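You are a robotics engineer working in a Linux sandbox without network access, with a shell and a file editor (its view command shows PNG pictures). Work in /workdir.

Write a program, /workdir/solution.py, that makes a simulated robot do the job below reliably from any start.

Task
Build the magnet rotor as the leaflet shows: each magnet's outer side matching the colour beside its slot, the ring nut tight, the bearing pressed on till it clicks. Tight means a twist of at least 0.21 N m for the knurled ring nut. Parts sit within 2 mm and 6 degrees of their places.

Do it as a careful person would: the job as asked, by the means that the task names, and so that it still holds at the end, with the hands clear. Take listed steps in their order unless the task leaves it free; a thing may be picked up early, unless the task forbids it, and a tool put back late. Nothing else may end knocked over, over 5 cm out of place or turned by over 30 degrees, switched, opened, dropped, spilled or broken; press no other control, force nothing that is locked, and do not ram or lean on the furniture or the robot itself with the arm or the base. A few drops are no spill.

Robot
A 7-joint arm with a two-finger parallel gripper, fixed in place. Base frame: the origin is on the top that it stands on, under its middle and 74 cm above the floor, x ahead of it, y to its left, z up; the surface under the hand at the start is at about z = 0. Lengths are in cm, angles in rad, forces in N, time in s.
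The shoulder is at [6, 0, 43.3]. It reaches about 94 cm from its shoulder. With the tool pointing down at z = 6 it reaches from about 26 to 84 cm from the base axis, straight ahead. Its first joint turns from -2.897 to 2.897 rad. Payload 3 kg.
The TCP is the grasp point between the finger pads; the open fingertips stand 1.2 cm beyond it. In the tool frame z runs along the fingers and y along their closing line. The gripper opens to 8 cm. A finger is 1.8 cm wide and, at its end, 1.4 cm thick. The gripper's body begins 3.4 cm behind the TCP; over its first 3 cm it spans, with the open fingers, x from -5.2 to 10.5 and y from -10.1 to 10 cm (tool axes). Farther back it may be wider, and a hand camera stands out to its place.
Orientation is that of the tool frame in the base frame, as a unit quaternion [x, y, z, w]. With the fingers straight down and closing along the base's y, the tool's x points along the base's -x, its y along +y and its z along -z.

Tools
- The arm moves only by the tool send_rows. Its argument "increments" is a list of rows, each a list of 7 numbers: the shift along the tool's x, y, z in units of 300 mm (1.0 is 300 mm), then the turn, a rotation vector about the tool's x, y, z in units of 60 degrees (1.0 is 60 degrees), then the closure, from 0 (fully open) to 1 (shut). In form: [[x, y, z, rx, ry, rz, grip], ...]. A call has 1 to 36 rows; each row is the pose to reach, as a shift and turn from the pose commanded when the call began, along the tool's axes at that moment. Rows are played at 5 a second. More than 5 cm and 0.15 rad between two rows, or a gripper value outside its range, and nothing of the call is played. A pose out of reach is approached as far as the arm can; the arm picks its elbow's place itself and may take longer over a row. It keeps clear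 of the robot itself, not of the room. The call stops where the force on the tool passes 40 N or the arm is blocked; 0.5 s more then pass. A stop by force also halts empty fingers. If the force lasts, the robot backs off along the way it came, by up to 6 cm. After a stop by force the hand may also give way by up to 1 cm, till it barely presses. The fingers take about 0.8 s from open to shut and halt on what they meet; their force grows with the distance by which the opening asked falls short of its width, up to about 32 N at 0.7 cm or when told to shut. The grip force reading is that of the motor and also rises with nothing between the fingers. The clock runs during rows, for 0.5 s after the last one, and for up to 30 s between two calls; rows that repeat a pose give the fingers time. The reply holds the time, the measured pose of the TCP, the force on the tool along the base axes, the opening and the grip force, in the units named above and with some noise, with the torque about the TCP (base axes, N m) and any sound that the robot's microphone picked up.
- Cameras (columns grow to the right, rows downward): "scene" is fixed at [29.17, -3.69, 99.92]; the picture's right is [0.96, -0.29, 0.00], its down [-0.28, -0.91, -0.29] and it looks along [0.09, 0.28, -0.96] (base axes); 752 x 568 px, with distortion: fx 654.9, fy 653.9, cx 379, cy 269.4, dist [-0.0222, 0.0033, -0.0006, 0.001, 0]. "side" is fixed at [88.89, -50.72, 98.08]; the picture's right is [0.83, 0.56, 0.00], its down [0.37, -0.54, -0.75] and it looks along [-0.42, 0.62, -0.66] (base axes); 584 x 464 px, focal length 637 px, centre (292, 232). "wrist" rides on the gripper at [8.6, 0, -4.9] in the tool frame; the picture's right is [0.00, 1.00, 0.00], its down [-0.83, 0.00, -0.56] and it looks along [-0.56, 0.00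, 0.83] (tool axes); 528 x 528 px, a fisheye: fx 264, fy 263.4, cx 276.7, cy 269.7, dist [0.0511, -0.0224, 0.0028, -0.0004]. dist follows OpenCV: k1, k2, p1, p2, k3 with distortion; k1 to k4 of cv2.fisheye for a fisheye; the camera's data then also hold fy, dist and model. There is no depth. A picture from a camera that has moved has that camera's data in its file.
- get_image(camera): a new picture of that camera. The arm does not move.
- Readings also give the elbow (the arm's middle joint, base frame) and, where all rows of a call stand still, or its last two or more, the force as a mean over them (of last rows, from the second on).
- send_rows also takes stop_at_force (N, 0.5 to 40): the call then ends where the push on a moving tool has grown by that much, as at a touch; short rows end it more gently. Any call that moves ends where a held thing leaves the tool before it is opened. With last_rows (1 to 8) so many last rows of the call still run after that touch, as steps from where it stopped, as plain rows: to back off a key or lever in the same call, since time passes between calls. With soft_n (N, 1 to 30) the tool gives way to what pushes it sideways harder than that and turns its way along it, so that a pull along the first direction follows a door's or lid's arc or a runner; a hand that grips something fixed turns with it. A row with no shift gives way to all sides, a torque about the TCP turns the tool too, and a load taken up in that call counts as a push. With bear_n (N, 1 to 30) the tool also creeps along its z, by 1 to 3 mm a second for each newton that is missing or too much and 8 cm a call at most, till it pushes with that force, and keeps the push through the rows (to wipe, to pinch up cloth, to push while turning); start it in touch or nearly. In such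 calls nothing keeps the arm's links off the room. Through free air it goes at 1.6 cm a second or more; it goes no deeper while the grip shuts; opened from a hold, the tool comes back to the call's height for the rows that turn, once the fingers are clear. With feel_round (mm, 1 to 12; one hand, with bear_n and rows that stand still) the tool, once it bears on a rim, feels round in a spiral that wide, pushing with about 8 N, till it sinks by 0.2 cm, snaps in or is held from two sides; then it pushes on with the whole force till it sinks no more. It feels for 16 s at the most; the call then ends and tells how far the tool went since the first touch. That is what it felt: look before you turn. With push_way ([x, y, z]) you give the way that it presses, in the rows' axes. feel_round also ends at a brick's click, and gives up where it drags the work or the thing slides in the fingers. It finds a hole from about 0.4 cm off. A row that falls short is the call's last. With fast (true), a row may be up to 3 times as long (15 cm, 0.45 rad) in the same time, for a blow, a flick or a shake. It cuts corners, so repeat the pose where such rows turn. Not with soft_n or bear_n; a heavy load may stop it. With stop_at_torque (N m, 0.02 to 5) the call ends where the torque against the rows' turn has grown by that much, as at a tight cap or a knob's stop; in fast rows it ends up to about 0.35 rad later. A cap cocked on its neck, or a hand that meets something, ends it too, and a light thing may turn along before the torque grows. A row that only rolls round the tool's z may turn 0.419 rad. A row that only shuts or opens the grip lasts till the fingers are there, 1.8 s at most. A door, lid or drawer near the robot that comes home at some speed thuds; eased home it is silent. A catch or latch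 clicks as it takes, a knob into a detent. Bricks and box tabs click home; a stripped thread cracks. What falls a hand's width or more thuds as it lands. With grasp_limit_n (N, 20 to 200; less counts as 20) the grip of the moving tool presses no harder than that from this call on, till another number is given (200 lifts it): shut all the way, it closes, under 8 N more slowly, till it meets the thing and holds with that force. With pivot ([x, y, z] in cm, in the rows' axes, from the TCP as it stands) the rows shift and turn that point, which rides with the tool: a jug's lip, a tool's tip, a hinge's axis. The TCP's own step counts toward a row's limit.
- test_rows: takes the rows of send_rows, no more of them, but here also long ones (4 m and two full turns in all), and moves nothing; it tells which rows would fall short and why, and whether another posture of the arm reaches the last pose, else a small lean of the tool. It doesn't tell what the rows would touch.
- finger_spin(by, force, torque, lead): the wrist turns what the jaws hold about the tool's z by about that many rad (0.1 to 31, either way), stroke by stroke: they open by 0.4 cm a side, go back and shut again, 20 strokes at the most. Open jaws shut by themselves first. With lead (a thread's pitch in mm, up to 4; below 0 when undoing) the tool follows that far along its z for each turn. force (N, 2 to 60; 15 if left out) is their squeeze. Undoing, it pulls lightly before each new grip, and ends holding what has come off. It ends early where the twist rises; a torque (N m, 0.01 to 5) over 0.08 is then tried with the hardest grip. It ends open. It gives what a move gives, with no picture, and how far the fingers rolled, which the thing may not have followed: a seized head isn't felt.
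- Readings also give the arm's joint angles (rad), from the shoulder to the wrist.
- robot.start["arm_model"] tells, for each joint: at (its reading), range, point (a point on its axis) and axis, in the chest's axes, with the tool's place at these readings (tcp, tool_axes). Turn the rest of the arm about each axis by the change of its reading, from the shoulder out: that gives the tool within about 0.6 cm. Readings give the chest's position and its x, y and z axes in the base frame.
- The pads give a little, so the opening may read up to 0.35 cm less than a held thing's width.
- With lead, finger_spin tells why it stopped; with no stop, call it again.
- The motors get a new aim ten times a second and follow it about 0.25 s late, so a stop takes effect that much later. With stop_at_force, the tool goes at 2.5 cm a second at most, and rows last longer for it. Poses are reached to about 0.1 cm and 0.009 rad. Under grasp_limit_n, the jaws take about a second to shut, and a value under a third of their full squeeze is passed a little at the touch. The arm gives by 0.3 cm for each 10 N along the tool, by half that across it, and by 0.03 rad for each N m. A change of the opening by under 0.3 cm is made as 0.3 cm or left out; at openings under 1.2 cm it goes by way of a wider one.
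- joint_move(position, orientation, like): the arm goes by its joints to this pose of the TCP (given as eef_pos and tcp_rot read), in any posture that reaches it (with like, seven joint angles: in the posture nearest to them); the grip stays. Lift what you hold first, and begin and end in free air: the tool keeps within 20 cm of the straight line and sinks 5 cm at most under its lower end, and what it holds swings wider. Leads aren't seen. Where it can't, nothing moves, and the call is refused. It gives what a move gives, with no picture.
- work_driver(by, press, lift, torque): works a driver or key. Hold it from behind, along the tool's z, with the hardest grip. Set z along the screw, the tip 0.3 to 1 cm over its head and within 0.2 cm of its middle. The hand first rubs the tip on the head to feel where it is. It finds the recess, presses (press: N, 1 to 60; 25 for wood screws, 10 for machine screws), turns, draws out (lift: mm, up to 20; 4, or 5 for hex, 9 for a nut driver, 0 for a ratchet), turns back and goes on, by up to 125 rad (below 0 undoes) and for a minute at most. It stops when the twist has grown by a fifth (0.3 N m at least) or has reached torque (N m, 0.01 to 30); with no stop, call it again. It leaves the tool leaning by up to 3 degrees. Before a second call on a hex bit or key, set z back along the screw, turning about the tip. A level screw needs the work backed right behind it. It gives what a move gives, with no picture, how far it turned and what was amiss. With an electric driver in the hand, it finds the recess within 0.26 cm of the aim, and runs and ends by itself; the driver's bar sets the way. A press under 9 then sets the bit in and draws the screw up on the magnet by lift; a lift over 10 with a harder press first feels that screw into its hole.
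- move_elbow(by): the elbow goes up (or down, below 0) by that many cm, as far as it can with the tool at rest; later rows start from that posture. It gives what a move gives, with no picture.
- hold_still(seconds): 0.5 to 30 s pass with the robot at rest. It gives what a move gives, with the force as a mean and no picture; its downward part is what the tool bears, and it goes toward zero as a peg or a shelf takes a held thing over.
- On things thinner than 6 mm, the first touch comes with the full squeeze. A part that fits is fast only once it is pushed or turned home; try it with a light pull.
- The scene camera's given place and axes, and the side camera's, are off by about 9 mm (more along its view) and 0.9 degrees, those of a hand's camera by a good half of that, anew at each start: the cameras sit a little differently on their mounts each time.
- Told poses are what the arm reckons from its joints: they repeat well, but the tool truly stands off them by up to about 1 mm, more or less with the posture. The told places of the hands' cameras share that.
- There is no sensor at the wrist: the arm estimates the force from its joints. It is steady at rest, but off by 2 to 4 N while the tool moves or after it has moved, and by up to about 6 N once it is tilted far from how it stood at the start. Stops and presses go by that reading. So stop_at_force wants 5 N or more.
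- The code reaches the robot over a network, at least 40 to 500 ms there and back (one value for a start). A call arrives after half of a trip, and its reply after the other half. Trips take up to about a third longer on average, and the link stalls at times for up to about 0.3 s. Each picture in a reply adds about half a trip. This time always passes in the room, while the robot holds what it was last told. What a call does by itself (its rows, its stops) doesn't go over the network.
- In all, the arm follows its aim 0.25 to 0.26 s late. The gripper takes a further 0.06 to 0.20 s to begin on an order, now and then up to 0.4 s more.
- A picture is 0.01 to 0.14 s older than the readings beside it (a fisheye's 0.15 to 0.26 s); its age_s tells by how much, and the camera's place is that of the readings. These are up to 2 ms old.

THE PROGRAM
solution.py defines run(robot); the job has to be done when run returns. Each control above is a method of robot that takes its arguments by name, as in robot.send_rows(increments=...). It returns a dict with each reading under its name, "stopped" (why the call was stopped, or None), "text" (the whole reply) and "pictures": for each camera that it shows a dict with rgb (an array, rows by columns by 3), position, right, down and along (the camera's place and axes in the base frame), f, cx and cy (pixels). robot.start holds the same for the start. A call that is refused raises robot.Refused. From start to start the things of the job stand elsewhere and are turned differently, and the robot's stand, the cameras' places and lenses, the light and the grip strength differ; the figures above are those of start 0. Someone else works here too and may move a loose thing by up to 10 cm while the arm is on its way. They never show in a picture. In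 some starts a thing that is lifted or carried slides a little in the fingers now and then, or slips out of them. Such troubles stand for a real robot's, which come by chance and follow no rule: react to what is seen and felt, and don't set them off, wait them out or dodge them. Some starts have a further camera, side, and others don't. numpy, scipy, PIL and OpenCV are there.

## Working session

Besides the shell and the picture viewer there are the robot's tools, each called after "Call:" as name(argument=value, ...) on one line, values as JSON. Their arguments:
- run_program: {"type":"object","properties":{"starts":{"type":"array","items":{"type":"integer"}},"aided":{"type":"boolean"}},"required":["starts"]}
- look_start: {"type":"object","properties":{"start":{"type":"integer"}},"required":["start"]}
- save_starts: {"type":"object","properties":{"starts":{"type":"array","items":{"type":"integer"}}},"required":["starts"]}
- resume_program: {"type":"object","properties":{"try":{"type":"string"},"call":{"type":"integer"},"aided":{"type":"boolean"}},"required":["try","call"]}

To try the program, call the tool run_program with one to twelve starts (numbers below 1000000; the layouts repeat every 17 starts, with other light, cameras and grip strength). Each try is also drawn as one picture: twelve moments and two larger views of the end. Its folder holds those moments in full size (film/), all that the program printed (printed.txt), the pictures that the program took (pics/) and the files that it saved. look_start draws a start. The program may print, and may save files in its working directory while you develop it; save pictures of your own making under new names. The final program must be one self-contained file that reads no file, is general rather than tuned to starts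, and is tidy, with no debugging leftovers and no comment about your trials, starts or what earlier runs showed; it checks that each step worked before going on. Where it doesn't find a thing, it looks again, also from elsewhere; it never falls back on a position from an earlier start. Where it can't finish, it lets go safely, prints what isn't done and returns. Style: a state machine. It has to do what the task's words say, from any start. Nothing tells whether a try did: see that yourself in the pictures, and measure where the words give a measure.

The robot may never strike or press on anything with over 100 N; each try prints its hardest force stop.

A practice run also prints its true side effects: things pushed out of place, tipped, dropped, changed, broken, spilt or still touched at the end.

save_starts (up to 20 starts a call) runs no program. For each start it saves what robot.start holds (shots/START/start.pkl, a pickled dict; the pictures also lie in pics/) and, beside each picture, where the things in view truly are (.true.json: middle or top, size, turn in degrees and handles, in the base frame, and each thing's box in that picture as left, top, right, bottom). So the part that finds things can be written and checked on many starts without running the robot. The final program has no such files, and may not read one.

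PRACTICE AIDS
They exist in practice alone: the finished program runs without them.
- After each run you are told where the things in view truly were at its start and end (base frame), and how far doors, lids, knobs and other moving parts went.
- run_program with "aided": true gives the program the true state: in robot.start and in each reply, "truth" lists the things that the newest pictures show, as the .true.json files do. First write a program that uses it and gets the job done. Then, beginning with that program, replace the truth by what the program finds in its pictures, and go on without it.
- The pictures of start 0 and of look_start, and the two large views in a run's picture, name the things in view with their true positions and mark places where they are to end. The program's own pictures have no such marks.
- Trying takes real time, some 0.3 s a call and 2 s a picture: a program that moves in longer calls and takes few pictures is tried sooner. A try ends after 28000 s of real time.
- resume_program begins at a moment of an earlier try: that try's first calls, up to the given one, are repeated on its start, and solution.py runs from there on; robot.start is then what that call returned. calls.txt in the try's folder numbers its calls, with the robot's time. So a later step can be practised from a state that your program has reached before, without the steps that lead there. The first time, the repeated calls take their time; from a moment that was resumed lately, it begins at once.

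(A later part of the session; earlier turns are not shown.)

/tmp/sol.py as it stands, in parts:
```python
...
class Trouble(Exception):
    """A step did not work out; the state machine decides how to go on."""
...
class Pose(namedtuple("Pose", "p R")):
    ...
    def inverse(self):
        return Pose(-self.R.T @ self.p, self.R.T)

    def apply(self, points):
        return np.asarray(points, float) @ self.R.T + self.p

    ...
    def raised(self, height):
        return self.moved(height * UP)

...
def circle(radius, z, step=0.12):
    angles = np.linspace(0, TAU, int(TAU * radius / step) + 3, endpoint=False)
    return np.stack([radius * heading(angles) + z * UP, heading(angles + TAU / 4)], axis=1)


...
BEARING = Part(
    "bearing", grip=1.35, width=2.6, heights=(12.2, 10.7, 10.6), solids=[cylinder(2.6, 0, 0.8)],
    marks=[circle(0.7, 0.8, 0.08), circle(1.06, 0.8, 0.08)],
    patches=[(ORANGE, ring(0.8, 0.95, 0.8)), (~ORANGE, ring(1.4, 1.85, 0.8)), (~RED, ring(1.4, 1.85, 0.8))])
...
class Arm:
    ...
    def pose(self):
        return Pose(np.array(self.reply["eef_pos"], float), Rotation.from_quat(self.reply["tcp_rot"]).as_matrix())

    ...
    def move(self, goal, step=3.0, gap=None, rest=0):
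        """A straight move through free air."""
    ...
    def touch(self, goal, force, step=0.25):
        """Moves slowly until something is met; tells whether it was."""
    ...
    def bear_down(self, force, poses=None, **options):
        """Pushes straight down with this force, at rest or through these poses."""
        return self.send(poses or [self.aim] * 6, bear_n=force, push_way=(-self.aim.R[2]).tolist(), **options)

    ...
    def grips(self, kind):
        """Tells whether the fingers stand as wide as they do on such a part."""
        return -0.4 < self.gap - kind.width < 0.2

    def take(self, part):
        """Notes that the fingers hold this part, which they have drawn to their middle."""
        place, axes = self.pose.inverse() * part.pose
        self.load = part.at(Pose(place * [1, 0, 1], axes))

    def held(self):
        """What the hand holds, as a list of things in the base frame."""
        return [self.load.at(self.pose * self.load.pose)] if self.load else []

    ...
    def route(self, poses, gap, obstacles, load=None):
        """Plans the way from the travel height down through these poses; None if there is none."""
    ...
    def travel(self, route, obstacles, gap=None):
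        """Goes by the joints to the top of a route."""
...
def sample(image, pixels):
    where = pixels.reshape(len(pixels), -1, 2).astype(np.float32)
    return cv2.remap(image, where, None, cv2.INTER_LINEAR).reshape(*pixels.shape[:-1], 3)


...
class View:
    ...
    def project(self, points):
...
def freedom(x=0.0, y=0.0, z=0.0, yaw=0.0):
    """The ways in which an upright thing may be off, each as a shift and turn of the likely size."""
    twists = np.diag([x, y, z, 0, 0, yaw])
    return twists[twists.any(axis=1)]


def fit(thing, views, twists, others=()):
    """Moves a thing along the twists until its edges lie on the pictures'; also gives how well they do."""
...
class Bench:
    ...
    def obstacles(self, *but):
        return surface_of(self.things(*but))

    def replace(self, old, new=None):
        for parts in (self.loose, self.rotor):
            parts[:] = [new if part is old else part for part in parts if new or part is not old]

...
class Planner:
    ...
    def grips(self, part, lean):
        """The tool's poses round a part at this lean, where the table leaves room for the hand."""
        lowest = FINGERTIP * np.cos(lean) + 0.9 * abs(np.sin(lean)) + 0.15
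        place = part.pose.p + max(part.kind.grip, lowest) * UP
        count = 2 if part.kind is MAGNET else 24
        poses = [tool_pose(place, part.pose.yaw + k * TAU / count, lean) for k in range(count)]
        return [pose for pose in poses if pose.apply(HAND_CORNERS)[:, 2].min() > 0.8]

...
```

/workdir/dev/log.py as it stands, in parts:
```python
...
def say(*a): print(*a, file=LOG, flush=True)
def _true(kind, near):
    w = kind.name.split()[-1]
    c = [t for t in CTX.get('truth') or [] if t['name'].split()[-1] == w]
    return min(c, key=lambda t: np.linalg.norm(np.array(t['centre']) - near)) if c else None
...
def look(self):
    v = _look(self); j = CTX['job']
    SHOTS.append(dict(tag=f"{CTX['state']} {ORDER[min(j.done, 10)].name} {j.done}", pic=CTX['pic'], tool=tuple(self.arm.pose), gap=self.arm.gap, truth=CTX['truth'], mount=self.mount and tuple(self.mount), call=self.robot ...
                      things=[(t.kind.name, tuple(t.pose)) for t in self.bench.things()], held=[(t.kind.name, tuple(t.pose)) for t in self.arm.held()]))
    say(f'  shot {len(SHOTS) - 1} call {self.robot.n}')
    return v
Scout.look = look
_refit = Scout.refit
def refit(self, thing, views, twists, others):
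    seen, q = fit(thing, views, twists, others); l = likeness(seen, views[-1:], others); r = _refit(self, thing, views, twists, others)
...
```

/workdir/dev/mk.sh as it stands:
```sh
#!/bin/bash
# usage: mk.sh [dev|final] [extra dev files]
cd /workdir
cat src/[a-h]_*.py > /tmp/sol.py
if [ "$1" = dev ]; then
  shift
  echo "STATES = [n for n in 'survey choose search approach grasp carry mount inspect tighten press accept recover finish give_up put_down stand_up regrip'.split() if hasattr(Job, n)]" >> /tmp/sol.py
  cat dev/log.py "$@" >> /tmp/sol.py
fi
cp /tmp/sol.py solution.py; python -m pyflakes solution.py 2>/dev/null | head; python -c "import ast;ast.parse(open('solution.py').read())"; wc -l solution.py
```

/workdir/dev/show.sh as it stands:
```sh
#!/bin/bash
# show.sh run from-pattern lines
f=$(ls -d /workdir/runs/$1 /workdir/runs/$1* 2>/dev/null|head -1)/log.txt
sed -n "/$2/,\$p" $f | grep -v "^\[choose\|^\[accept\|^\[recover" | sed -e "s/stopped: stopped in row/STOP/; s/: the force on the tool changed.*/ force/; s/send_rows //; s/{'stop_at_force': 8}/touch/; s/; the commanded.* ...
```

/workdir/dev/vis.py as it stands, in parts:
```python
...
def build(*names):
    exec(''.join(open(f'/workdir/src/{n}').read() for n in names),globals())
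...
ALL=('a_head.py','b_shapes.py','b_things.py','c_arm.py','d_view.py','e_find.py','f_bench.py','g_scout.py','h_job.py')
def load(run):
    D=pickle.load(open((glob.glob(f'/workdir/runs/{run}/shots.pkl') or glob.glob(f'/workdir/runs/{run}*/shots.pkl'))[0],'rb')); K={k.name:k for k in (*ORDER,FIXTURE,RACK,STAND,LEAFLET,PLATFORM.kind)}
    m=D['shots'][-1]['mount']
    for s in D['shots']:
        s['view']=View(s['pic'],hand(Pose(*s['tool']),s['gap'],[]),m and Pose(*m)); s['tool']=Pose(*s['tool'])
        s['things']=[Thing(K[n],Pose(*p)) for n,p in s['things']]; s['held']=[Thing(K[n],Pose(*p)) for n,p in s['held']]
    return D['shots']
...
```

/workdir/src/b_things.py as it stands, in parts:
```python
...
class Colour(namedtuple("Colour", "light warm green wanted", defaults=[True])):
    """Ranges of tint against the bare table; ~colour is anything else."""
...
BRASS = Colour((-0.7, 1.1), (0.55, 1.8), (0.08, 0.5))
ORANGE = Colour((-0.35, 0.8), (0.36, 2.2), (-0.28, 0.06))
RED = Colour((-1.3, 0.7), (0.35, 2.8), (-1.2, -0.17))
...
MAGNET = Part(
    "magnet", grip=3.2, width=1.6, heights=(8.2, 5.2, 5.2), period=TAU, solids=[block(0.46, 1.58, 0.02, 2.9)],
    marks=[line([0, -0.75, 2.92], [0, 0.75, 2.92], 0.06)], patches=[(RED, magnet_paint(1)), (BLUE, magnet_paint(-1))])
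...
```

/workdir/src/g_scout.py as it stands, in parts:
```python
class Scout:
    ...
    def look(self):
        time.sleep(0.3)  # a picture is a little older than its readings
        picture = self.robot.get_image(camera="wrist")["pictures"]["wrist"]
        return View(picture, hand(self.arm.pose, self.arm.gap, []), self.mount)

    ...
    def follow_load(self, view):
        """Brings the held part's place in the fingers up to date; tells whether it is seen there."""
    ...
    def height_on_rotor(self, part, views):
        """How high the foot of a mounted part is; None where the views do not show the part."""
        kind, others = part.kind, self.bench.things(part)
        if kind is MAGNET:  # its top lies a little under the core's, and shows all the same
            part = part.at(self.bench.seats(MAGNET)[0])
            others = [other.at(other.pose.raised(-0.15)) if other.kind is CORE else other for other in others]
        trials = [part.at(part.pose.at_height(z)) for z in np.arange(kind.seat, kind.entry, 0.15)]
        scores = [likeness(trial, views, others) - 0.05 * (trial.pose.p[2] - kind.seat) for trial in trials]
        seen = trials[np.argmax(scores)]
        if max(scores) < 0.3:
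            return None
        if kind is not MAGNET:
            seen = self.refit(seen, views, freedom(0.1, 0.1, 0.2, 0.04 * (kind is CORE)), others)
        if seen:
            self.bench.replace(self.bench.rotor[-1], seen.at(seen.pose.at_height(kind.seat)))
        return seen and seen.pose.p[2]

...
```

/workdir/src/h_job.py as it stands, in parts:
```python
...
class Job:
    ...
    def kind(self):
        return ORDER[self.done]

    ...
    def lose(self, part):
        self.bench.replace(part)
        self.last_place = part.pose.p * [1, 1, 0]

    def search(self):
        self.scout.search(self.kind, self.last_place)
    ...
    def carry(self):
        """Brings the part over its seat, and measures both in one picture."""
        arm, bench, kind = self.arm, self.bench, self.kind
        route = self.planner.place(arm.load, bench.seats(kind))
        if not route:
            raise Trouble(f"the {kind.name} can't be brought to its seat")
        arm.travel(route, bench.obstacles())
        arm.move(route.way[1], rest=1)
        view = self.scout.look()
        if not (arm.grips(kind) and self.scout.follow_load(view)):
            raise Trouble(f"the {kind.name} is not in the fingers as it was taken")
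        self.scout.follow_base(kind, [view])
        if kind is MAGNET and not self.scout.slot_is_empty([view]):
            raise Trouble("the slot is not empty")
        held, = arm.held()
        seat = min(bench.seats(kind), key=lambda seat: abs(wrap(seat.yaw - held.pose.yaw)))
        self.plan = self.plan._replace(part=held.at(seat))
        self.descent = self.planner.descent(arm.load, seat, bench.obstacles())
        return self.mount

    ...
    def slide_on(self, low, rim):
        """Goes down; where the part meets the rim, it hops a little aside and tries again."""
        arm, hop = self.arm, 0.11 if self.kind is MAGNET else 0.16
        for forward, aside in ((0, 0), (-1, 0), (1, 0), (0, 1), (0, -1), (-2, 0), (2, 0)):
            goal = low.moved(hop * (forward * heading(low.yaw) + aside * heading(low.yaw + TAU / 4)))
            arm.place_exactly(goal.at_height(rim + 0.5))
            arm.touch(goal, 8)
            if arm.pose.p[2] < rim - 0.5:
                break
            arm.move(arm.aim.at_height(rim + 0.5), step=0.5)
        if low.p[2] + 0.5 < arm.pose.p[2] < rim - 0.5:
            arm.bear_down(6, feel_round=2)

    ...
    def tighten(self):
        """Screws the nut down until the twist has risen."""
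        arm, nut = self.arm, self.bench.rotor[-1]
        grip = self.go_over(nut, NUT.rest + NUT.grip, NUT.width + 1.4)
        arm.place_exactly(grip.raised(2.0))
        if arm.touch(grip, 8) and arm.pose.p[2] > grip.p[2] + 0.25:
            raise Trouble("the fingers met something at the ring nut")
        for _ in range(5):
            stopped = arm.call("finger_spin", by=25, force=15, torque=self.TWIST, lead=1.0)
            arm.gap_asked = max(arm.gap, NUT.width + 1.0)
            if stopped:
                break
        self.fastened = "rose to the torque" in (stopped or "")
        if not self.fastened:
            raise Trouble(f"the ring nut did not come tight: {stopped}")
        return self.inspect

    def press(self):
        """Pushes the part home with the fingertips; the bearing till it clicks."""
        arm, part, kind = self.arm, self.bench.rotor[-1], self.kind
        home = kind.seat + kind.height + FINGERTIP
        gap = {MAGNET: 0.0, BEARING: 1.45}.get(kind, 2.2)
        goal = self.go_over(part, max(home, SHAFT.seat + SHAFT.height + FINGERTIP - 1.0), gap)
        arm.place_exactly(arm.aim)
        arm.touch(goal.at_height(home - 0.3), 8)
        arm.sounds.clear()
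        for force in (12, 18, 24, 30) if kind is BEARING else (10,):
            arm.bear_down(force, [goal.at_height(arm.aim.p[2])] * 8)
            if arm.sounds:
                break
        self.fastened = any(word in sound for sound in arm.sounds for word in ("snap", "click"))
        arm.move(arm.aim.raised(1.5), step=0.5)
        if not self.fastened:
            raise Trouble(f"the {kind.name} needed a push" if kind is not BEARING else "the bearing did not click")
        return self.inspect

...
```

View /workdir/pics/a.png

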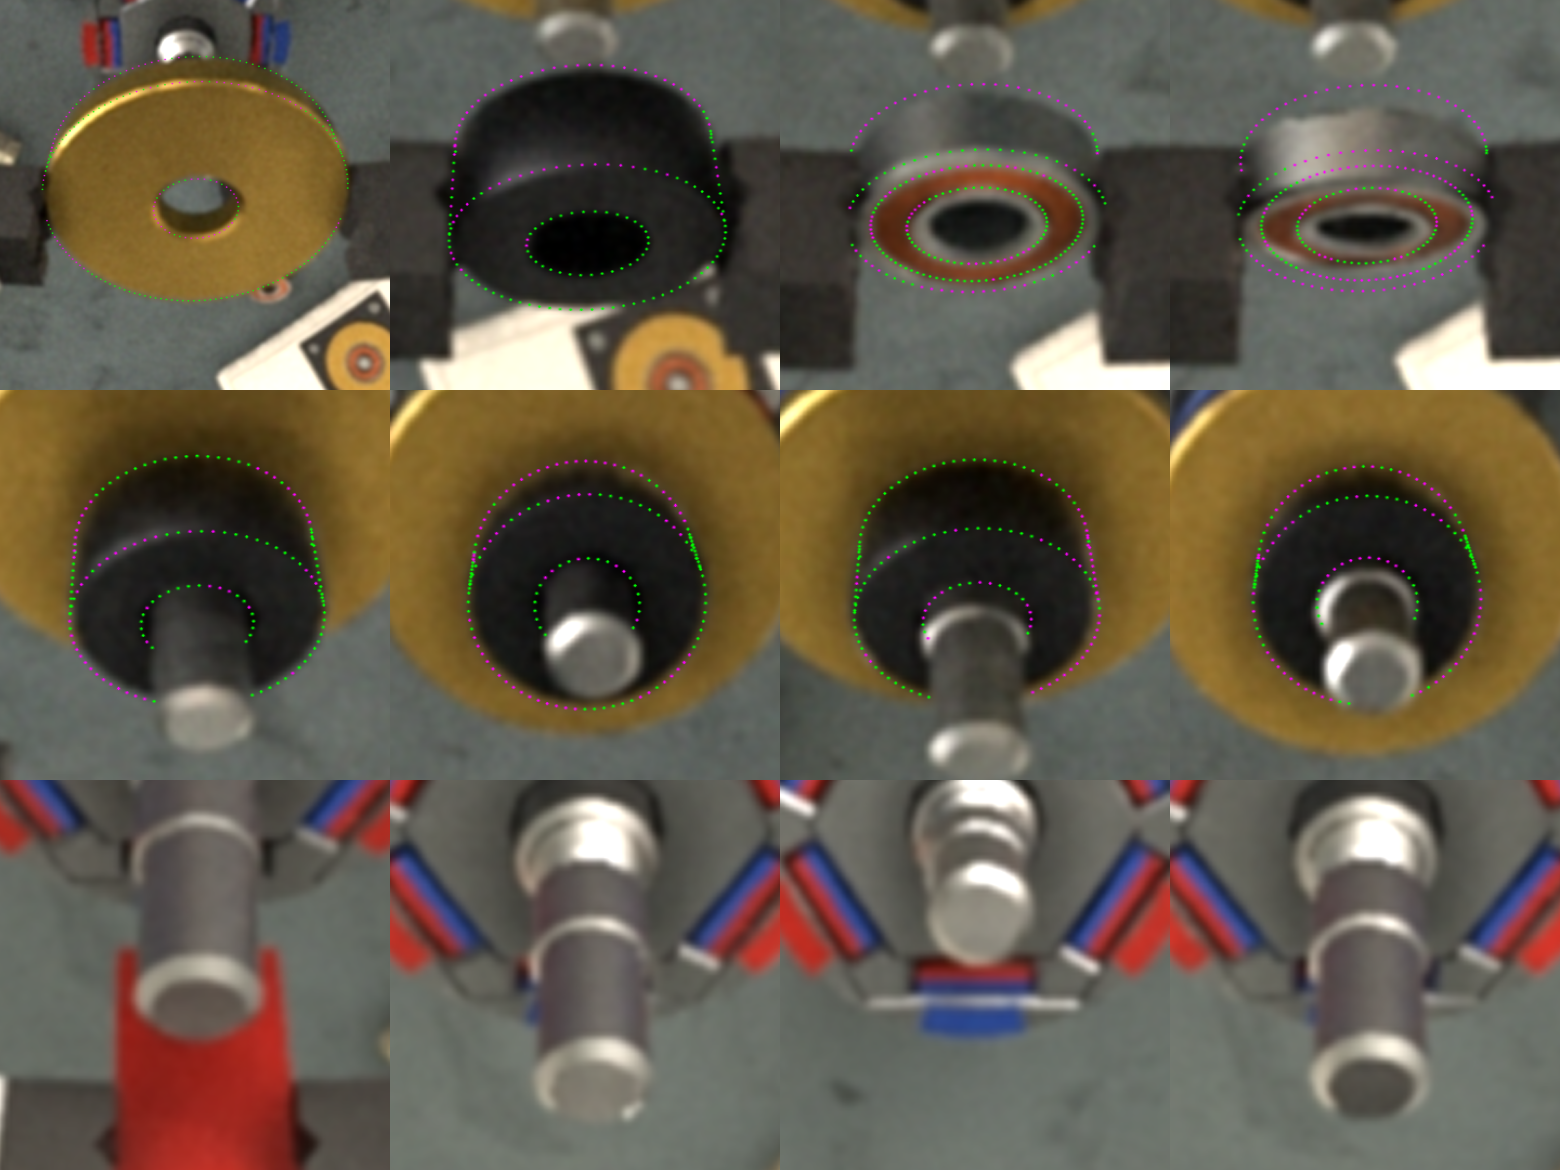

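```bash
cd /workdir && cat > /tmp/t.py <<'E'
exec(open('/workdir/dev/vis.py').read()); build(*ALL); np.set_printoptions(precision=2,suppress=True,linewidth=220)
S=load('014_start10')
for i in (65,66,67):
    s=S[i]; h=(s['held'] or [t for t in s['things'] if t.kind is BEARING])[0]; v=s['view']
    h,q=fit(h,[v],freedom(.1,.1)); print(s['tag'],q)
    for r in (0.55,0.62,0.7,0.78,0.86,0.94,1.02,1.1,1.18):
        t=sample(v.tints,v.project(h.pose.apply(circle(r,0.8)[:,0]))); print(r,np.percentile(t,[10,50,90],axis=0).T.ravel())
E
python /tmp/t.py; grep -n -i -A12 "bearing" runs/010_start10/printed.txt | cut -c1-220 | head -40; dev/show.sh 014_start10 '^.mount. bearing' 14
```

```text
approach bearing 10 0.8714354673011686
0.55 [-0.01  0.19  0.62  0.16  0.31  0.41 -0.07 -0.06 -0.04]
0.62 [ 0.13  0.29  0.68  0.27  0.46  0.6  -0.09 -0.07 -0.06]
0.7 [ 0.14  0.25  0.57  0.49  0.72  0.89 -0.1  -0.09 -0.07]
0.78 [ 0.07  0.18  0.35  0.8   1.02  1.2  -0.11 -0.08 -0.05]
0.86 [ 0.03  0.09  0.2   1.03  1.23  1.39 -0.1  -0.07 -0.03]
0.94 [ 0.06  0.11  0.22  0.98  1.15  1.22 -0.11 -0.07 -0.05]
1.02 [ 0.15  0.21  0.37  0.67  0.83  0.97 -0.11 -0.09 -0.07]
1.1 [ 0.22  0.29  0.57  0.33  0.52  0.66 -0.1  -0.08 -0.07]
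1.18 [ 0.18  0.31  0.64  0.17  0.29  0.4  -0.08 -0.06 -0.05]
approach bearing 10 0.776427443448128
0.55 [ 0.26  0.38  0.6   0.13  0.16  0.21 -0.04 -0.03 -0.02]
0.62 [ 0.43  0.48  0.6   0.22  0.28  0.35 -0.07 -0.05 -0.04]
0.7 [ 0.3   0.37  0.49  0.47  0.66  0.74 -0.1  -0.08 -0.07]
0.78 [ 0.04  0.13  0.27  0.9   1.25  1.38 -0.09 -0.06 -0.03]
0.86 [-0.05  0.    0.08  1.32  1.6   1.69 -0.05  0.01  0.04]
0.94 [-0.    0.05  0.13  1.29  1.4   1.54 -0.06 -0.03 -0.02]
1.02 [ 0.1   0.23  0.34  0.72  0.88  1.08 -0.1  -0.09 -0.07]
1.1 [ 0.27  0.43  0.56  0.31  0.39  0.59 -0.08 -0.07 -0.05]
1.18 [ 0.37  0.48  0.75  0.14  0.18  0.28 -0.05 -0.04 -0.02]
carry bearing 10 0.631846172117634
0.55 [-0.32 -0.09  0.16  0.08  0.11  0.18 -0.04 -0.02 -0.  ]
0.62 [-0.04  0.08  0.13  0.12  0.16  0.3  -0.07 -0.04 -0.02]
0.7 [-0.37 -0.12  0.04  0.3   0.48  0.58 -0.1  -0.07 -0.06]
0.78 [-0.7  -0.44 -0.12  0.67  0.91  1.14 -0.11 -0.09 -0.05]
0.86 [-0.75 -0.5  -0.26  0.99  1.14  1.31 -0.11 -0.08 -0.04]
0.94 [-0.75 -0.46 -0.27  0.81  1.13  1.32 -0.11 -0.08 -0.05]
1.02 [-0.57 -0.27 -0.09  0.42  0.74  0.9  -0.11 -0.09 -0.07]
1.1 [-0.24 -0.05  0.15  0.18  0.28  0.4  -0.08 -0.05 -0.03]
1.18 [-0.34  0.04  0.25  0.08  0.12  0.16 -0.04 -0.02 -0.  ]
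17:      bearing [52.3, -4.2, 12.9] y-130 t0
18-down t461.7 [52.31, -4.25, 13.41] yaw-179.9 F [-0.5, 1.4, 0.6] Tz 0.09 gap 2.48 32.3 stopped in row 4: the force on the tool changed by as much a 
19:      bearing [52.3, -4.2, 12.4] y-130 t0
20-down t463.1 [52.34, -4.28, 13.37] yaw-179.9 F [-1.6, 1.6, 0.6] Tz 0.0 gap 2.48 31.9 stopped in row 3: the force on the tool changed by as much a 
21:      bearing [52.3, -4.3, 12.4] y-130 t2
22-down t465.7 [52.3, -4.25, 12.1] yaw179.8 F [1.0, 0.5, 1.4] Tz 0.08 gap 2.48 32.2 stopped in row 10: the force on the tool changed by as much  
23:      bearing [52.3, -4.2, 11.1] y-130 t1
24:      bearing [52.3, -4.2, 11.1] y-130 t0
25-
[mount] bearing 10 t707 call 349 p [52.29 -4.31 15.08] yaw 165 lean -0.00 gap 2.48
 #351 t711 touch p [52.28, -4.32, 13.24] F [-0.8, 0.7, -0.4] gap 2.48 STOP 6 force
 #357 t718 touch p [52.4, -4.32, 13.33] F [0.1, 2.4, 0.9] gap 2.48 STOP 6 force
 #364 t725 touch p [52.05, -4.25, 13.68] F [0.1, 0.2, 1.1] gap 2.48 STOP 4 force
 #371 t733 touch p [52.32, -4.34, 13.34] F [0.1, 2.0, 1.2] gap 2.48 STOP 6 force
 #378 t741 touch p [52.35, -4.23, 13.35] F [0.5, -0.3, -0.2] gap 2.48 STOP 6 force
 #385 t748 touch p [52.53, -4.41, 13.42] F [0.4, 0.3, 1.1] gap 2.48 STOP 5 force
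 #388 t752 touch p [52.03, -4.21, 13.7] F [-1.5, 0.7, -0.2] gap 2.48 STOP 4 force
 TROUBLE the bearing does not go on
[carry] bearing 10 t753 call 390 p [51.96 -4.2 17.05] yaw 165 lean 0.01 gap 2.48
s68 refit bearing n1 q 0.42 like 0.13 moved [ 0.1 -0.06 0. ] at [52.45 -4.32 13.7 ] err [ 0.05 -0.02 0. ] dyaw -0 tilt 12 REJECTED
 TROUBLE the bearing is not in the fingers as it was taken
[carry] bearing 10 t757 call 394 p [52.19 -4.28 16.98] yaw 165 lean 0.00 gap 2.48
s69 refit bearing n1 q 0.35 like 0.23 moved [-0.19 0.1 0. ] at [52.1 -4.18 13.72] err [-0.21 0.12 0.02] dyaw -0 tilt 12 REJECTED
```

```bash
cd /workdir && python - <<'E'
import re
def sub(f,a,b):
    s=open(f).read(); assert s.count(a)==1,(f,a,s.count(a)); open(f,'w').write(s.replace(a,b))
sub('src/b_things.py','ORANGE = Colour((-0.35, 0.8)','ORANGE = Colour((-1.1, 0.8)')
J='src/h_job.py'
sub(J,'''        self.bench.replace(part)
        arm.take(part)
''','''        self.bench.replace(part)
        arm.take(part)
        self.scout.look()
''')
sub(J,'''        arm.travel(route, bench.obstacles())
        arm.move(route.way[1], rest=1)
        view = self.scout.look()
        if not (arm.grips(kind) and self.scout.follow_load(view)):
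''','''        arm.travel(route, bench.obstacles())
        seen = self.scout.follow_load(self.scout.look())
        arm.move(route.way[1], rest=1)
        view = self.scout.look()
        if not (arm.grips(kind) and (seen if kind is MAGNET else self.scout.follow_load(view))):
''')
sub(J,'''            arm.touch(goal, 8)
            if arm.pose.p[2] < rim - 0.5:
                break
''','''            arm.touch(goal, 8)
            if self.kind is not MAGNET and arm.pose.p[2] > rim - 0.5:
                arm.bear_down(10, feel_round=3)
            if arm.pose.p[2] < rim - 0.5:
                break
''')
sub(J,'''        if not self.fastened:
            raise Trouble(f"the {kind.name} needed a push" if kind is not BEARING else "the bearing did not click")
        return self.inspect
''','''        if kind is not BEARING and reached < home + 0.2:
            return self.accept
        if not self.fastened:
            raise Trouble(f"the {kind.name} does not go home")
        return self.inspect
''')
sub(J,'''        arm.move(arm.aim.raised(1.5), step=0.5)
        if kind is not''','''        reached = arm.pose.p[2]
        arm.move(arm.aim.raised(1.5), step=0.5)
        if kind is not''')
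sub('src/g_scout.py','- 0.05 * (trial.pose.p[2] - kind.seat)','- 0.2 * min(trial.pose.p[2] - kind.seat, 0.6)')
L='dev/log.py'
sub(L,'''    say(f'  shot {len(SHOTS) - 1} call {self.robot.n}')
''','''    say(f'  shot {len(SHOTS) - 1} call {self.robot.n}')
    for h in self.arm.held():
        c = h.pose.apply([0, 0, h.kind.height / 2]); t = _true(h.kind, c)
        if t: say('  INHAND', h.kind.name, 'true', self.arm.pose.inverse().apply(t['centre']), 'tilt', t.get('tilt'), 'model', self.arm.pose.inverse().apply(c), 'gap', self.arm.gap)
''')
E
dev/mk.sh dev
```

```text
1540 solution.py
```

Call:
run_program(starts=[0,2,3,4,5,6,7,8,9,11,12,13], aided=true)

```text
start 0: the program ran to its end; ended at 67 s after 27 calls; force stops 0; side effects: none; picture: runs/015_start0/film.png
truly, at the start (base frame, cm): rotor shaft middle [25.7, 21.5, 5.5], turned 20.0 degrees; balancing plate middle [20.1, 30.5, 0.4], turned 9.0 degrees; slotted rotor core middle [5.1, 39.0, 1.5], turned -148.0 degrees; rotor magnet middle [55.0, 26.0, 1.9], turned 0.0 degrees; rotor magnet middle [58.2, 26.0, 1.9], turned -180.0 degrees; rotor magnet middle [61.4, 26.0, 1.9], turned -180.0 degrees; rotor magnet middle [64.6, 26.0, 1.9], turned 0.0 degrees; rotor magnet middle [67.8, 26.0, 1.9], turned -180.0 degrees; rotor magnet middle [71.0, 26.0, 1.9], turned 0.0 degrees; knurled ring nut middle [57.0, 36.6, 0.6], turned -40.0 degrees; rotor bearing middle [63.5, 39.0, 0.4], turned -22.0 degrees; leaflet middle [33.7, 59.5, 13.3], turned -8.0 degrees
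truly, at the end (base frame, cm): rotor shaft middle [25.7, 21.5, 5.5], turned 20.0 degrees; balancing plate middle [20.1, 30.5, 0.4], turned 9.0 degrees; slotted rotor core middle [5.1, 39.0, 1.5], turned -148.0 degrees; rotor magnet middle [55.0, 26.0, 1.9], turned 0.0 degrees; rotor magnet middle [58.2, 26.0, 1.9], turned -180.0 degrees; rotor magnet middle [61.4, 26.0, 1.9], turned -180.0 degrees; rotor magnet middle [64.6, 26.0, 1.9], turned 0.0 degrees; rotor magnet middle [67.8, 26.0, 1.9], turned -180.0 degrees; rotor magnet middle [71.0, 26.0, 1.9], turned 0.0 degrees; knurled ring nut middle [57.0, 36.6, 0.6], turned -40.0 degrees; rotor bearing middle [63.5, 39.0, 0.4], turned -22.0 degrees; leaflet middle [33.7, 59.5, 13.3], turned -8.0 degrees
  (0) approach: no free way for the arm
  (0) approach: no free way for the arm
  (0) approach: no free way for the arm
  (0) approach: no free way for the arm
  (0) approach: no free way for the arm
  (0) approach: no free way for the arm
  (0) approach: no free way for the arm
  (0) approach: no free way for the arm
  (0) approach: no free way for the arm
Not done: shaft, core, magnet, magnet, magnet, magnet, magnet, magnet, plate, ring nut, bearing
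time 66.4

start 2: the program ran to its end; ended at 805 s after 447 calls; force stops 0; side effects: none; picture: runs/015_start2/film.png
truly, at the start (base frame, cm): rotor shaft middle [22.2, 31.3, 5.5], turned -141.0 degrees; balancing plate middle [9.6, 37.1, 0.4], turned 99.0 degrees; slotted rotor core middle [55.8, 20.9, 1.5], turned 26.0 degrees; rotor magnet middle [55.0, 31.0, 1.9], turned 0.0 degrees; rotor magnet middle [58.2, 31.0, 1.9], turned -180.0 degrees; rotor magnet middle [61.4, 31.0, 1.9], turned -180.0 degrees; rotor magnet middle [64.6, 31.0, 1.9], turned 0.0 degrees; rotor magnet middle [67.8, 31.0, 1.9], turned -180.0 degrees; rotor magnet middle [71.0, 31.0, 1.9], turned 0.0 degrees; knurled ring nut middle [56.9, 41.2, 0.6], turned -167.0 degrees; rotor bearing middle [63.2, 42.8, 0.4], turned -151.0 degrees
truly, at the end (base frame, cm): rotor shaft middle [40.0, 34.0, 6.7], turned -178.0 degrees; balancing plate middle [40.0, 34.0, 8.6], turned 72.0 degrees; slotted rotor core middle [40.0, 34.0, 6.7], turned 61.0 degrees; rotor magnet middle [41.1, 32.2, 6.7], turned -59.0 degrees; rotor magnet middle [38.9, 35.8, 6.7], turned -59.0 degrees; rotor magnet middle [37.9, 34.0, 6.7], turned -179.0 degrees; rotor magnet middle [39.0, 32.1, 6.7], turned 61.0 degrees; rotor magnet middle [42.1, 34.1, 6.7], turned -179.0 degrees; rotor magnet middle [41.0, 35.8, 6.7], turned 61.0 degrees; knurled ring nut middle [40.0, 34.0, 9.6], turned -168.0 degrees; rotor bearing middle [40.0, 34.0, 11.0], turned -152.0 degrees; leaflet middle [49.5, 59.8, 13.3], turned 3.0 degrees
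  (4) carry: the slot is not empty
  (4) carry: the slot is not empty
  (7) mount: the magnet does not go on
The rotor is built.
time 805.2

start 3: the program ran to its end; ended at 830 s after 400 calls; force stops 0; side effects: none; picture: runs/015_start3/film.png
truly, at the start (base frame, cm): rotor shaft middle [20.9, 32.6, 5.5], turned 102.0 degrees; balancing plate middle [33.3, 8.1, 0.4], turned 128.0 degrees; slotted rotor core middle [58.0, 14.7, 1.5], turned -69.0 degrees; rotor magnet middle [65.0, 21.0, 1.9], turned 0.0 degrees; rotor magnet middle [68.2, 21.0, 1.9], turned -180.0 degrees; rotor magnet middle [71.4, 21.0, 1.9], turned -180.0 degrees; rotor magnet middle [74.6, 21.0, 1.9], turned 0.0 degrees; rotor magnet middle [77.8, 21.0, 1.9], turned -180.0 degrees; rotor magnet middle [81.0, 21.0, 1.9], turned 0.0 degrees; knurled ring nut middle [60.7, 38.1, 0.6], turned 93.0 degrees; rotor bearing middle [71.8, 28.7, 0.4], turned 67.0 degrees
truly, at the end (base frame, cm): rotor shaft middle [50.0, 24.0, 6.7], turned 178.0 degrees; balancing plate middle [50.0, 24.0, 8.6], turned 127.0 degrees; slotted rotor core middle [50.0, 24.0, 6.7], turned -60.0 degrees; rotor magnet middle [51.0, 22.2, 6.7], turned -60.0 degrees; rotor magnet middle [49.0, 25.8, 6.7], turned -60.0 degrees; rotor magnet middle [47.9, 24.0, 6.7], turned 179.0 degrees; rotor magnet middle [51.0, 25.8, 6.7], turned 60.0 degrees; rotor magnet middle [52.1, 24.0, 6.7], turned 179.0 degrees; rotor magnet middle [48.9, 22.2, 6.7], turned 59.0 degrees; knurled ring nut middle [50.0, 24.0, 9.6], turned 59.0 degrees; rotor bearing middle [50.0, 24.0, 11.0], turned 68.0 degrees; leaflet middle [55.2, 56.1, 13.3], turned 5.0 degrees
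The rotor is built.
time 829.5

start 4: the program ran to its end; ended at 283 s after 171 calls; force stops 0; side effects: pole magnet3 is still touched; picture: runs/015_start4/film.png
truly, at the start (base frame, cm): rotor shaft middle [40.5, 19.5, 5.5], turned -150.0 degrees; balancing plate middle [10.2, 34.6, 0.4], turned -1.0 degrees; slotted rotor core middle [57.3, 42.7, 1.5], turned -81.0 degrees; rotor magnet middle [55.0, 31.0, 1.9], turned 0.0 degrees; rotor magnet middle [58.2, 31.0, 1.9], turned -180.0 degrees; rotor magnet middle [61.4, 31.0, 1.9], turned -180.0 degrees; rotor magnet middle [64.6, 31.0, 1.9], turned 0.0 degrees; rotor magnet middle [67.8, 31.0, 1.9], turned -180.0 degrees; rotor magnet middle [71.0, 31.0, 1.9], turned 0.0 degrees; knurled ring nut middle [49.3, 37.6, 0.6], turned -30.0 degrees; rotor bearing middle [70.6, 36.5, 0.4], turned -32.0 degrees; leaflet middle [52.0, 57.9, 13.3], turned 1.0 degrees
truly, at the end (base frame, cm): rotor shaft middle [40.0, 34.0, 6.7], turned 0.0 degrees; balancing plate middle [10.2, 34.6, 0.4], turned -1.0 degrees; slotted rotor core middle [40.0, 34.0, 6.7], turned -121.0 degrees; rotor magnet middle [55.0, 31.0, 1.9], turned 0.0 degrees; rotor magnet middle [58.2, 31.0, 1.9], turned -180.0 degrees; rotor magnet middle [41.0, 35.8, 15.3], turned -121.0 degrees; rotor magnet middle [64.6, 31.0, 1.9], turned 0.0 degrees; rotor magnet middle [38.9, 32.2, 6.7], turned -121.0 degrees; rotor magnet middle [71.0, 31.0, 1.9], turned 0.0 degrees; knurled ring nut middle [49.3, 37.6, 0.6], turned -30.0 degrees; rotor bearing middle [70.6, 36.5, 0.4], turned -32.0 degrees; leaflet middle [52.0, 57.9, 13.3], turned 1.0 degrees
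  (3) carry: the slot is not empty
  (3) carry: the slot is not empty
  (3) carry: the slot is not empty
  (3) carry: the slot is not empty
  (3) carry: the slot is not empty
  (3) carry: the slot is not empty
  (3) carry: the slot is not empty
  (3) carry: the slot is not empty
  (3) carry: the slot is not empty
Not done: magnet, magnet, magnet, magnet, magnet, plate, ring nut, bearing
time 282.8

start 5: the program ran to its end; ended at 638 s after 366 calls; force stops 0; side effects: none; picture: runs/015_start5/film.png
truly, at the start (base frame, cm): rotor shaft middle [44.9, 5.0, 5.5], turned -154.0 degrees; balancing plate middle [57.0, 5.6, 0.4], turned -60.0 degrees; slotted rotor core middle [37.8, 16.0, 1.5], turned 163.0 degrees; rotor magnet middle [60.8, -17.0, 1.9], turned -45.0 degrees; rotor magnet middle [63.1, -19.2, 1.9], turned 135.0 degrees; rotor magnet middle [65.3, -21.5, 1.9], turned 135.0 degrees; rotor magnet middle [67.6, -23.8, 1.9], turned -45.0 degrees; rotor magnet middle [69.9, -26.0, 1.9], turned 135.0 degrees; rotor magnet middle [72.1, -28.3, 1.9], turned -45.0 degrees; knurled ring nut middle [59.6, -10.1, 0.6], turned -131.0 degrees; rotor bearing middle [76.1, -13.1, 0.4], turned -19.0 degrees
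truly, at the end (base frame, cm): rotor shaft middle [52.3, -4.3, 6.7], turned 133.0 degrees; balancing plate middle [57.0, 5.6, 0.4], turned -60.0 degrees; slotted rotor core middle [52.3, -4.3, 6.7], turned 134.0 degrees; rotor magnet middle [50.3, -4.8, 6.7], turned 14.0 degrees; rotor magnet middle [51.7, -6.3, 6.7], turned -106.0 degrees; rotor magnet middle [50.8, -2.8, 6.7], turned 135.0 degrees; rotor magnet middle [54.3, -3.8, 6.7], turned 14.0 degrees; rotor magnet middle [53.8, -5.8, 6.7], turned 134.0 degrees; rotor magnet middle [71.8, -28.8, 2.2], turned -45.0 degrees; knurled ring nut middle [59.6, -10.1, 0.6], turned -131.0 degrees; rotor bearing middle [76.1, -13.1, 0.4], turned -19.0 degrees; leaflet middle [81.4, 6.8, 13.3], turned -49.0 degrees
  (2) carry: the arm was stopped: stopped in row 4: the held thing left the tool; the commanded pose is now the measured one
  (7) grasp: the fingers met something at the magnet
  (7) grasp: the fingers met something at the magnet
  (7) grasp: the fingers met something at the magnet
  (7) grasp: the fingers met something at the magnet
  (7) grasp: the fingers met something at the magnet
  (7) grasp: the fingers met something at the magnet
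  (7) grasp: the fingers met something at the magnet
  (7) grasp: the fingers met something at the magnet
  (7) grasp: the fingers met something at the magnet
Not done: magnet, plate, ring nut, bearing
time 637.9

start 6: the program ran to its end; ended at 1017 s after 444 calls; force stops 0; side effects: none; picture: runs/015_start6/film.png
truly, at the start (base frame, cm): rotor shaft middle [35.8, 43.3, 5.5], turned -173.0 degrees; balancing plate middle [27.5, 33.1, 0.4], turned 134.0 degrees; slotted rotor core middle [29.1, 20.4, 1.5], turned 173.0 degrees; rotor magnet middle [55.0, 31.0, 1.9], turned 0.0 degrees; rotor magnet middle [58.2, 31.0, 1.9], turned -180.0 degrees; rotor magnet middle [61.4, 31.0, 1.9], turned -180.0 degrees; rotor magnet middle [64.6, 31.0, 1.9], turned 0.0 degrees; rotor magnet middle [67.8, 31.0, 1.9], turned -180.0 degrees; rotor magnet middle [71.0, 31.0, 1.9], turned 0.0 degrees; knurled ring nut middle [45.7, 45.3, 0.6], turned -27.0 degrees; rotor bearing middle [59.1, 50.8, 0.4], turned -60.0 degrees
truly, at the end (base frame, cm): rotor shaft middle [40.0, 34.0, 6.7], turned 178.0 degrees; balancing plate middle [40.0, 34.0, 8.6], turned 101.0 degrees; slotted rotor core middle [40.0, 34.0, 6.7], turned 176.0 degrees; rotor magnet middle [39.1, 35.9, 6.7], turned -64.0 degrees; rotor magnet middle [40.9, 32.1, 6.7], turned -64.0 degrees; rotor magnet middle [37.9, 34.2, 6.7], turned 176.0 degrees; rotor magnet middle [38.8, 32.2, 6.7], turned 56.0 degrees; rotor magnet middle [42.0, 33.8, 6.7], turned 176.0 degrees; rotor magnet middle [41.2, 35.7, 6.7], turned 56.0 degrees; knurled ring nut middle [40.0, 34.0, 9.6], turned -32.0 degrees; rotor bearing middle [40.0, 34.0, 11.0], turned -29.0 degrees; leaflet middle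 [31.3, 60.9, 13.3], turned 5.0 degrees
  (0) mount: the shaft does not go on
  (0) mount: the shaft does not go on
  (9) approach: the ring nut is not where it was
The rotor is built.
time 1016.4

start 7: the program ran to its end; ended at 564 s after 256 calls; force stops 0; side effects: none; picture: runs/015_start7/film.png
truly, at the start (base frame, cm): rotor shaft middle [31.2, 42.2, 5.5], turned 23.0 degrees; balancing plate middle [17.0, 24.5, 0.4], turned -10.0 degrees; slotted rotor core middle [33.6, 14.0, 1.5], turned 162.0 degrees; rotor magnet middle [45.0, 26.0, 1.9], turned 0.0 degrees; rotor magnet middle [48.2, 26.0, 1.9], turned -180.0 degrees; rotor magnet middle [51.4, 26.0, 1.9], turned -180.0 degrees; rotor magnet middle [54.6, 26.0, 1.9], turned 0.0 degrees; rotor magnet middle [57.8, 26.0, 1.9], turned -180.0 degrees; rotor magnet middle [61.0, 26.0, 1.9], turned 0.0 degrees; knurled ring nut middle [40.8, 36.4, 0.6], turned 113.0 degrees; rotor bearing middle [48.7, 35.3, 0.4], turned 97.0 degrees
truly, at the end (base frame, cm): 
  (0) mount: the shaft does not go on
  (1) carry: the arm was stopped: the held thing left the tool; the commanded pose is now the measured one
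  (1) search: no free way for the arm
  (1) search: no free way for the arm
  (1) search: no free way for the arm
  (1) search: no free way for the arm
  (1) search: no free way for the arm
  (1) search: no free way for the arm
  (1) search: no free way for the arm
  (1) search: no free way for the arm
Not done: core, magnet, magnet, magnet, magnet, magnet, magnet, plate, ring nut, bearing
time 563.0

start 8: the program ran to its end; ended at 3773 s after 470 calls; force stops 0; side effects: none; picture: runs/015_start8/film.png
truly, at the start (base frame, cm): rotor shaft middle [53.5, -4.1, 5.5], turned 153.0 degrees; balancing plate middle [33.9, 22.6, 0.4], turned -63.0 degrees; slotted rotor core middle [33.7, -7.6, 1.5], turned 147.0 degrees; rotor magnet middle [53.7, -24.0, 1.9], turned -45.0 degrees; rotor magnet middle [56.0, -26.3, 1.9], turned 135.0 degrees; rotor magnet middle [58.3, -28.6, 1.9], turned 135.0 degrees; rotor magnet middle [60.5, -30.8, 1.9], turned -45.0 degrees; rotor magnet middle [62.8, -33.1, 1.9], turned 135.0 degrees; rotor magnet middle [65.1, -35.4, 1.9], turned -45.0 degrees; knurled ring nut middle [63.2, -21.2, 0.6], turned -52.0 degrees; rotor bearing middle [72.7, -20.6, 0.4], turned -87.0 degrees; leaflet middle [71.0, 8.1, 13.3], turned -52.0 degrees
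truly, at the end (base frame, cm): rotor shaft middle [45.2, -11.3, 6.7], turned 131.0 degrees; balancing plate middle [45.3, -11.3, 8.6], turned -126.0 degrees; slotted rotor core middle [45.2, -11.3, 6.7], turned 134.0 degrees; rotor magnet middle [44.6, -13.3, 6.7], turned -106.0 degrees; rotor magnet middle [45.9, -9.4, 6.7], turned -106.0 degrees; rotor magnet middle [46.6, -12.8, 6.7], turned 133.0 degrees; rotor magnet middle [47.3, -10.9, 6.7], turned 13.0 degrees; rotor magnet middle [43.8, -9.8, 6.7], turned 133.0 degrees; rotor magnet middle [43.2, -11.8, 6.7], turned 13.0 degrees; knurled ring nut middle [45.2, -11.3, 9.6], turned -100.0 degrees; rotor bearing middle [72.7, -20.6, 0.4], turned -87.0 degrees; leaflet middle [71.0, 8.1, 13.3], turned -52.0 degrees
  (6) carry: the slot is not empty
  (9) tighten: the ring nut did not come tight: None
  (9) tighten: the ring nut did not come tight: None
  (9) tighten: the ring nut did not come tight: None
  (9) tighten: the ring nut did not come tight: None
  (9) tighten: the ring nut did not come tight: None
  (9) tighten: the ring nut did not come tight: None
  (9) tighten: the ring nut did not come tight: None
  (9) tighten: the ring nut did not come tight: None
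  (9) tighten: the ring nut did not come tight: None
Not done: ring nut, bearing
time 3772.9

start 9: the program ran to its end; ended at 388 s after 263 calls; force stops 0; side effects: pole magnet4 is still touched; picture: runs/015_start9/film.png
truly, at the start (base frame, cm): rotor shaft middle [21.3, 33.9, 5.5], turned -126.0 degrees; balancing plate middle [9.7, 48.3, 0.4], turned 36.0 degrees; slotted rotor core middle [37.0, 21.9, 1.5], turned 106.0 degrees; rotor magnet middle [55.0, 31.0, 1.9], turned 0.0 degrees; rotor magnet middle [58.2, 31.0, 1.9], turned -180.0 degrees; rotor magnet middle [61.4, 31.0, 1.9], turned -180.0 degrees; rotor magnet middle [64.6, 31.0, 1.9], turned 0.0 degrees; rotor magnet middle [67.8, 31.0, 1.9], turned -180.0 degrees; rotor magnet middle [71.0, 31.0, 1.9], turned 0.0 degrees; knurled ring nut middle [46.8, 33.0, 0.6], turned -59.0 degrees; rotor bearing middle [56.8, 40.5, 0.4], turned 101.0 degrees
truly, at the end (base frame, cm): rotor shaft middle [40.0, 34.0, 6.7], turned 178.0 degrees; balancing plate middle [9.7, 48.3, 0.4], turned 36.0 degrees; slotted rotor core middle [40.0, 34.0, 6.7], turned 121.0 degrees; rotor magnet middle [55.0, 31.0, 1.9], turned 0.0 degrees; rotor magnet middle [58.2, 31.0, 1.9], turned -180.0 degrees; rotor magnet middle [41.0, 35.8, 6.7], turned -119.0 degrees; rotor magnet middle [41.9, 34.0, 15.3], turned 1.0 degrees; rotor magnet middle [39.0, 32.2, 6.7], turned -119.0 degrees; rotor magnet middle [37.8, 34.0, 6.7], turned 1.0 degrees; knurled ring nut middle [46.8, 33.0, 0.6], turned -59.0 degrees; rotor bearing middle [56.8, 40.5, 0.4], turned 101.0 degrees; leaflet middle [36.2, 66.6, 13.3], turned 1.0 degrees
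  (5) carry: the slot is not empty
  (5) carry: the slot is not empty
  (5) carry: the slot is not empty
  (5) carry: the slot is not empty
  (5) carry: the slot is not empty
  (5) carry: the slot is not empty
  (5) carry: the slot is not empty
  (5) carry: the slot is not empty
  (5) carry: the slot is not empty
Not done: magnet, magnet, magnet, plate, ring nut, bearing
time 388.2

start 11: the program ran to its end; ended at 782 s after 475 calls; force stops 0; side effects: none; picture: runs/015_start11/film.png
truly, at the start (base frame, cm): rotor shaft middle [38.5, 36.3, 5.5], turned -135.0 degrees; balancing plate middle [47.6, 20.2, 0.4], turned 75.0 degrees; slotted rotor core middle [32.6, 23.1, 1.5], turned 165.0 degrees; rotor magnet middle [52.3, 39.6, 1.9], turned 45.0 degrees; rotor magnet middle [54.6, 41.9, 1.9], turned -135.0 degrees; rotor magnet middle [56.9, 44.1, 1.9], turned -135.0 degrees; rotor magnet middle [59.1, 46.4, 1.9], turned 45.0 degrees; rotor magnet middle [61.4, 48.6, 1.9], turned -135.0 degrees; rotor magnet middle [63.6, 50.9, 1.9], turned 45.0 degrees; knurled ring nut middle [42.1, 41.0, 0.6], turned -39.0 degrees; rotor bearing middle [55.4, 57.3, 0.4], turned -125.0 degrees; leaflet middle [18.3, 49.7, 13.3], turned 32.0 degrees
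truly, at the end (base frame, cm): rotor shaft middle [39.6, 31.1, 6.7], turned -137.0 degrees; balancing plate middle [47.6, 20.2, 0.4], turned 75.0 degrees; slotted rotor core middle [39.6, 31.1, 6.7], turned 164.0 degrees; rotor magnet middle [40.1, 29.1, 6.7], turned -75.0 degrees; rotor magnet middle [37.6, 31.7, 6.7], turned 165.0 degrees; rotor magnet middle [41.6, 30.6, 6.7], turned 165.0 degrees; rotor magnet middle [38.1, 29.6, 6.7], turned 45.0 degrees; rotor magnet middle [59.6, 46.4, 1.7], turned -56.0 degrees; rotor magnet middle [41.1, 32.6, 6.7], turned 45.0 degrees; knurled ring nut middle [42.1, 41.0, 0.6], turned -39.0 degrees; rotor bearing middle [55.4, 57.3, 0.4], turned -125.0 degrees; leaflet middle [18.3, 49.7, 13.3], turned 32.0 degrees
  (4) carry: the arm was stopped: the held thing left the tool; the commanded pose is now the measured one
  (6) carry: the slot is not empty
  (7) search: it is not to be found
  (7) search: it is not to be found
  (7) search: it is not to be found
  (7) search: it is not to be found
  (7) search: it is not to be found
  (7) search: the arm can't reach its aim
  (7) search: it is not to be found
  (7) search: it is not to be found
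  (7) search: the arm can't reach its aim
Not done: magnet, plate, ring nut, bearing
time 781.7

start 12: the program ran to its end; ended at 733 s after 388 calls; force stops 0; side effects: none; picture: runs/015_start12/film.png
truly, at the start (base frame, cm): rotor shaft middle [19.1, -41.8, 5.5], turned -52.0 degrees; balancing plate middle [20.2, -29.5, 0.4], turned -166.0 degrees; slotted rotor core middle [24.3, -20.0, 1.5], turned 63.0 degrees; rotor magnet middle [31.0, -55.0, 1.9], turned -90.0 degrees; rotor magnet middle [31.0, -58.2, 1.9], turned 90.0 degrees; rotor magnet middle [31.0, -61.4, 1.9], turned 90.0 degrees; rotor magnet middle [31.0, -64.6, 1.9], turned -90.0 degrees; rotor magnet middle [31.0, -67.8, 1.9], turned 90.0 degrees; rotor magnet middle [31.0, -71.0, 1.9], turned -90.0 degrees; knurled ring nut middle [32.3, -46.6, 0.6], turned -16.0 degrees; rotor bearing middle [39.5, -55.2, 0.4], turned 47.0 degrees; leaflet middle [60.6, -33.9, 13.3], turned -82.0 degrees
truly, at the end (base frame, cm): rotor shaft middle [34.0, -40.0, 6.7], turned 87.0 degrees; balancing plate middle [34.0, -40.0, 8.6], turned -168.0 degrees; slotted rotor core middle [34.0, -40.0, 6.7], turned 27.0 degrees; rotor magnet middle [35.8, -39.0, 6.7], turned 27.0 degrees; rotor magnet middle [32.1, -40.9, 6.7], turned 27.0 degrees; rotor magnet middle [35.8, -41.1, 6.7], turned 147.0 degrees; rotor magnet middle [33.9, -42.0, 6.7], turned -93.0 degrees; rotor magnet middle [32.2, -38.8, 6.7], turned 147.0 degrees; rotor magnet middle [34.1, -37.9, 6.7], turned -93.0 degrees; knurled ring nut middle [34.0, -40.0, 9.6], turned 0.0 degrees; rotor bearing middle [34.0, -40.0, 11.0], turned 47.0 degrees; leaflet middle [60.6, -33.9, 13.3], turned -82.0 degrees
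  (7) carry: the slot is not empty
The rotor is built.
time 733.1

start 13: the program ran to its end; ended at 866 s after 440 calls; force stops 0; side effects: none; picture: runs/015_start13/film.png
truly, at the start (base frame, cm): rotor shaft middle [30.7, 35.0, 5.5], turned 57.0 degrees; balancing plate middle [22.9, 25.9, 0.4], turned 70.0 degrees; slotted rotor core middle [35.1, 23.8, 1.5], turned 32.0 degrees; rotor magnet middle [55.0, 31.0, 1.9], turned 0.0 degrees; rotor magnet middle [58.2, 31.0, 1.9], turned -180.0 degrees; rotor magnet middle [61.4, 31.0, 1.9], turned -180.0 degrees; rotor magnet middle [64.6, 31.0, 1.9], turned 0.0 degrees; rotor magnet middle [67.8, 31.0, 1.9], turned -180.0 degrees; rotor magnet middle [71.0, 31.0, 1.9], turned 0.0 degrees; knurled ring nut middle [44.7, 24.6, 0.6], turned 147.0 degrees; rotor bearing middle [68.6, 42.9, 0.4], turned -72.0 degrees; leaflet middle [32.1, 61.4, 13.3], turned 11.0 degrees
truly, at the end (base frame, cm): rotor shaft middle [40.0, 34.0, 6.7], turned 177.0 degrees; balancing plate middle [40.0, 34.0, 8.6], turned 38.0 degrees; slotted rotor core middle [40.0, 33.9, 6.7], turned 59.0 degrees; rotor magnet middle [41.0, 32.1, 6.7], turned -61.0 degrees; rotor magnet middle [39.0, 35.8, 6.7], turned -61.0 degrees; rotor magnet middle [37.9, 34.0, 6.7], turned 179.0 degrees; rotor magnet middle [41.1, 35.7, 6.7], turned 59.0 degrees; rotor magnet middle [42.1, 33.9, 6.7], turned 179.0 degrees; rotor magnet middle [38.9, 32.2, 6.7], turned 59.0 degrees; knurled ring nut middle [40.0, 34.0, 9.6], turned 115.0 degrees; rotor bearing middle [40.0, 34.0, 11.0], turned -68.0 degrees; leaflet middle [32.1, 61.4, 13.3], turned 11.0 degrees
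  (4) carry: the slot is not empty
  (4) carry: the slot is not empty
  (4) carry: the slot is not empty
  (4) carry: the slot is not empty
  (9) tighten: the ring nut did not come tight: it turns too hard, or the strokes slip, at about 0.28 N m
  (10) carry: the arm was stopped: stopped in row 5: the held thing left the tool; the commanded pose is now the measured one
The rotor is built.
time 866.2
```

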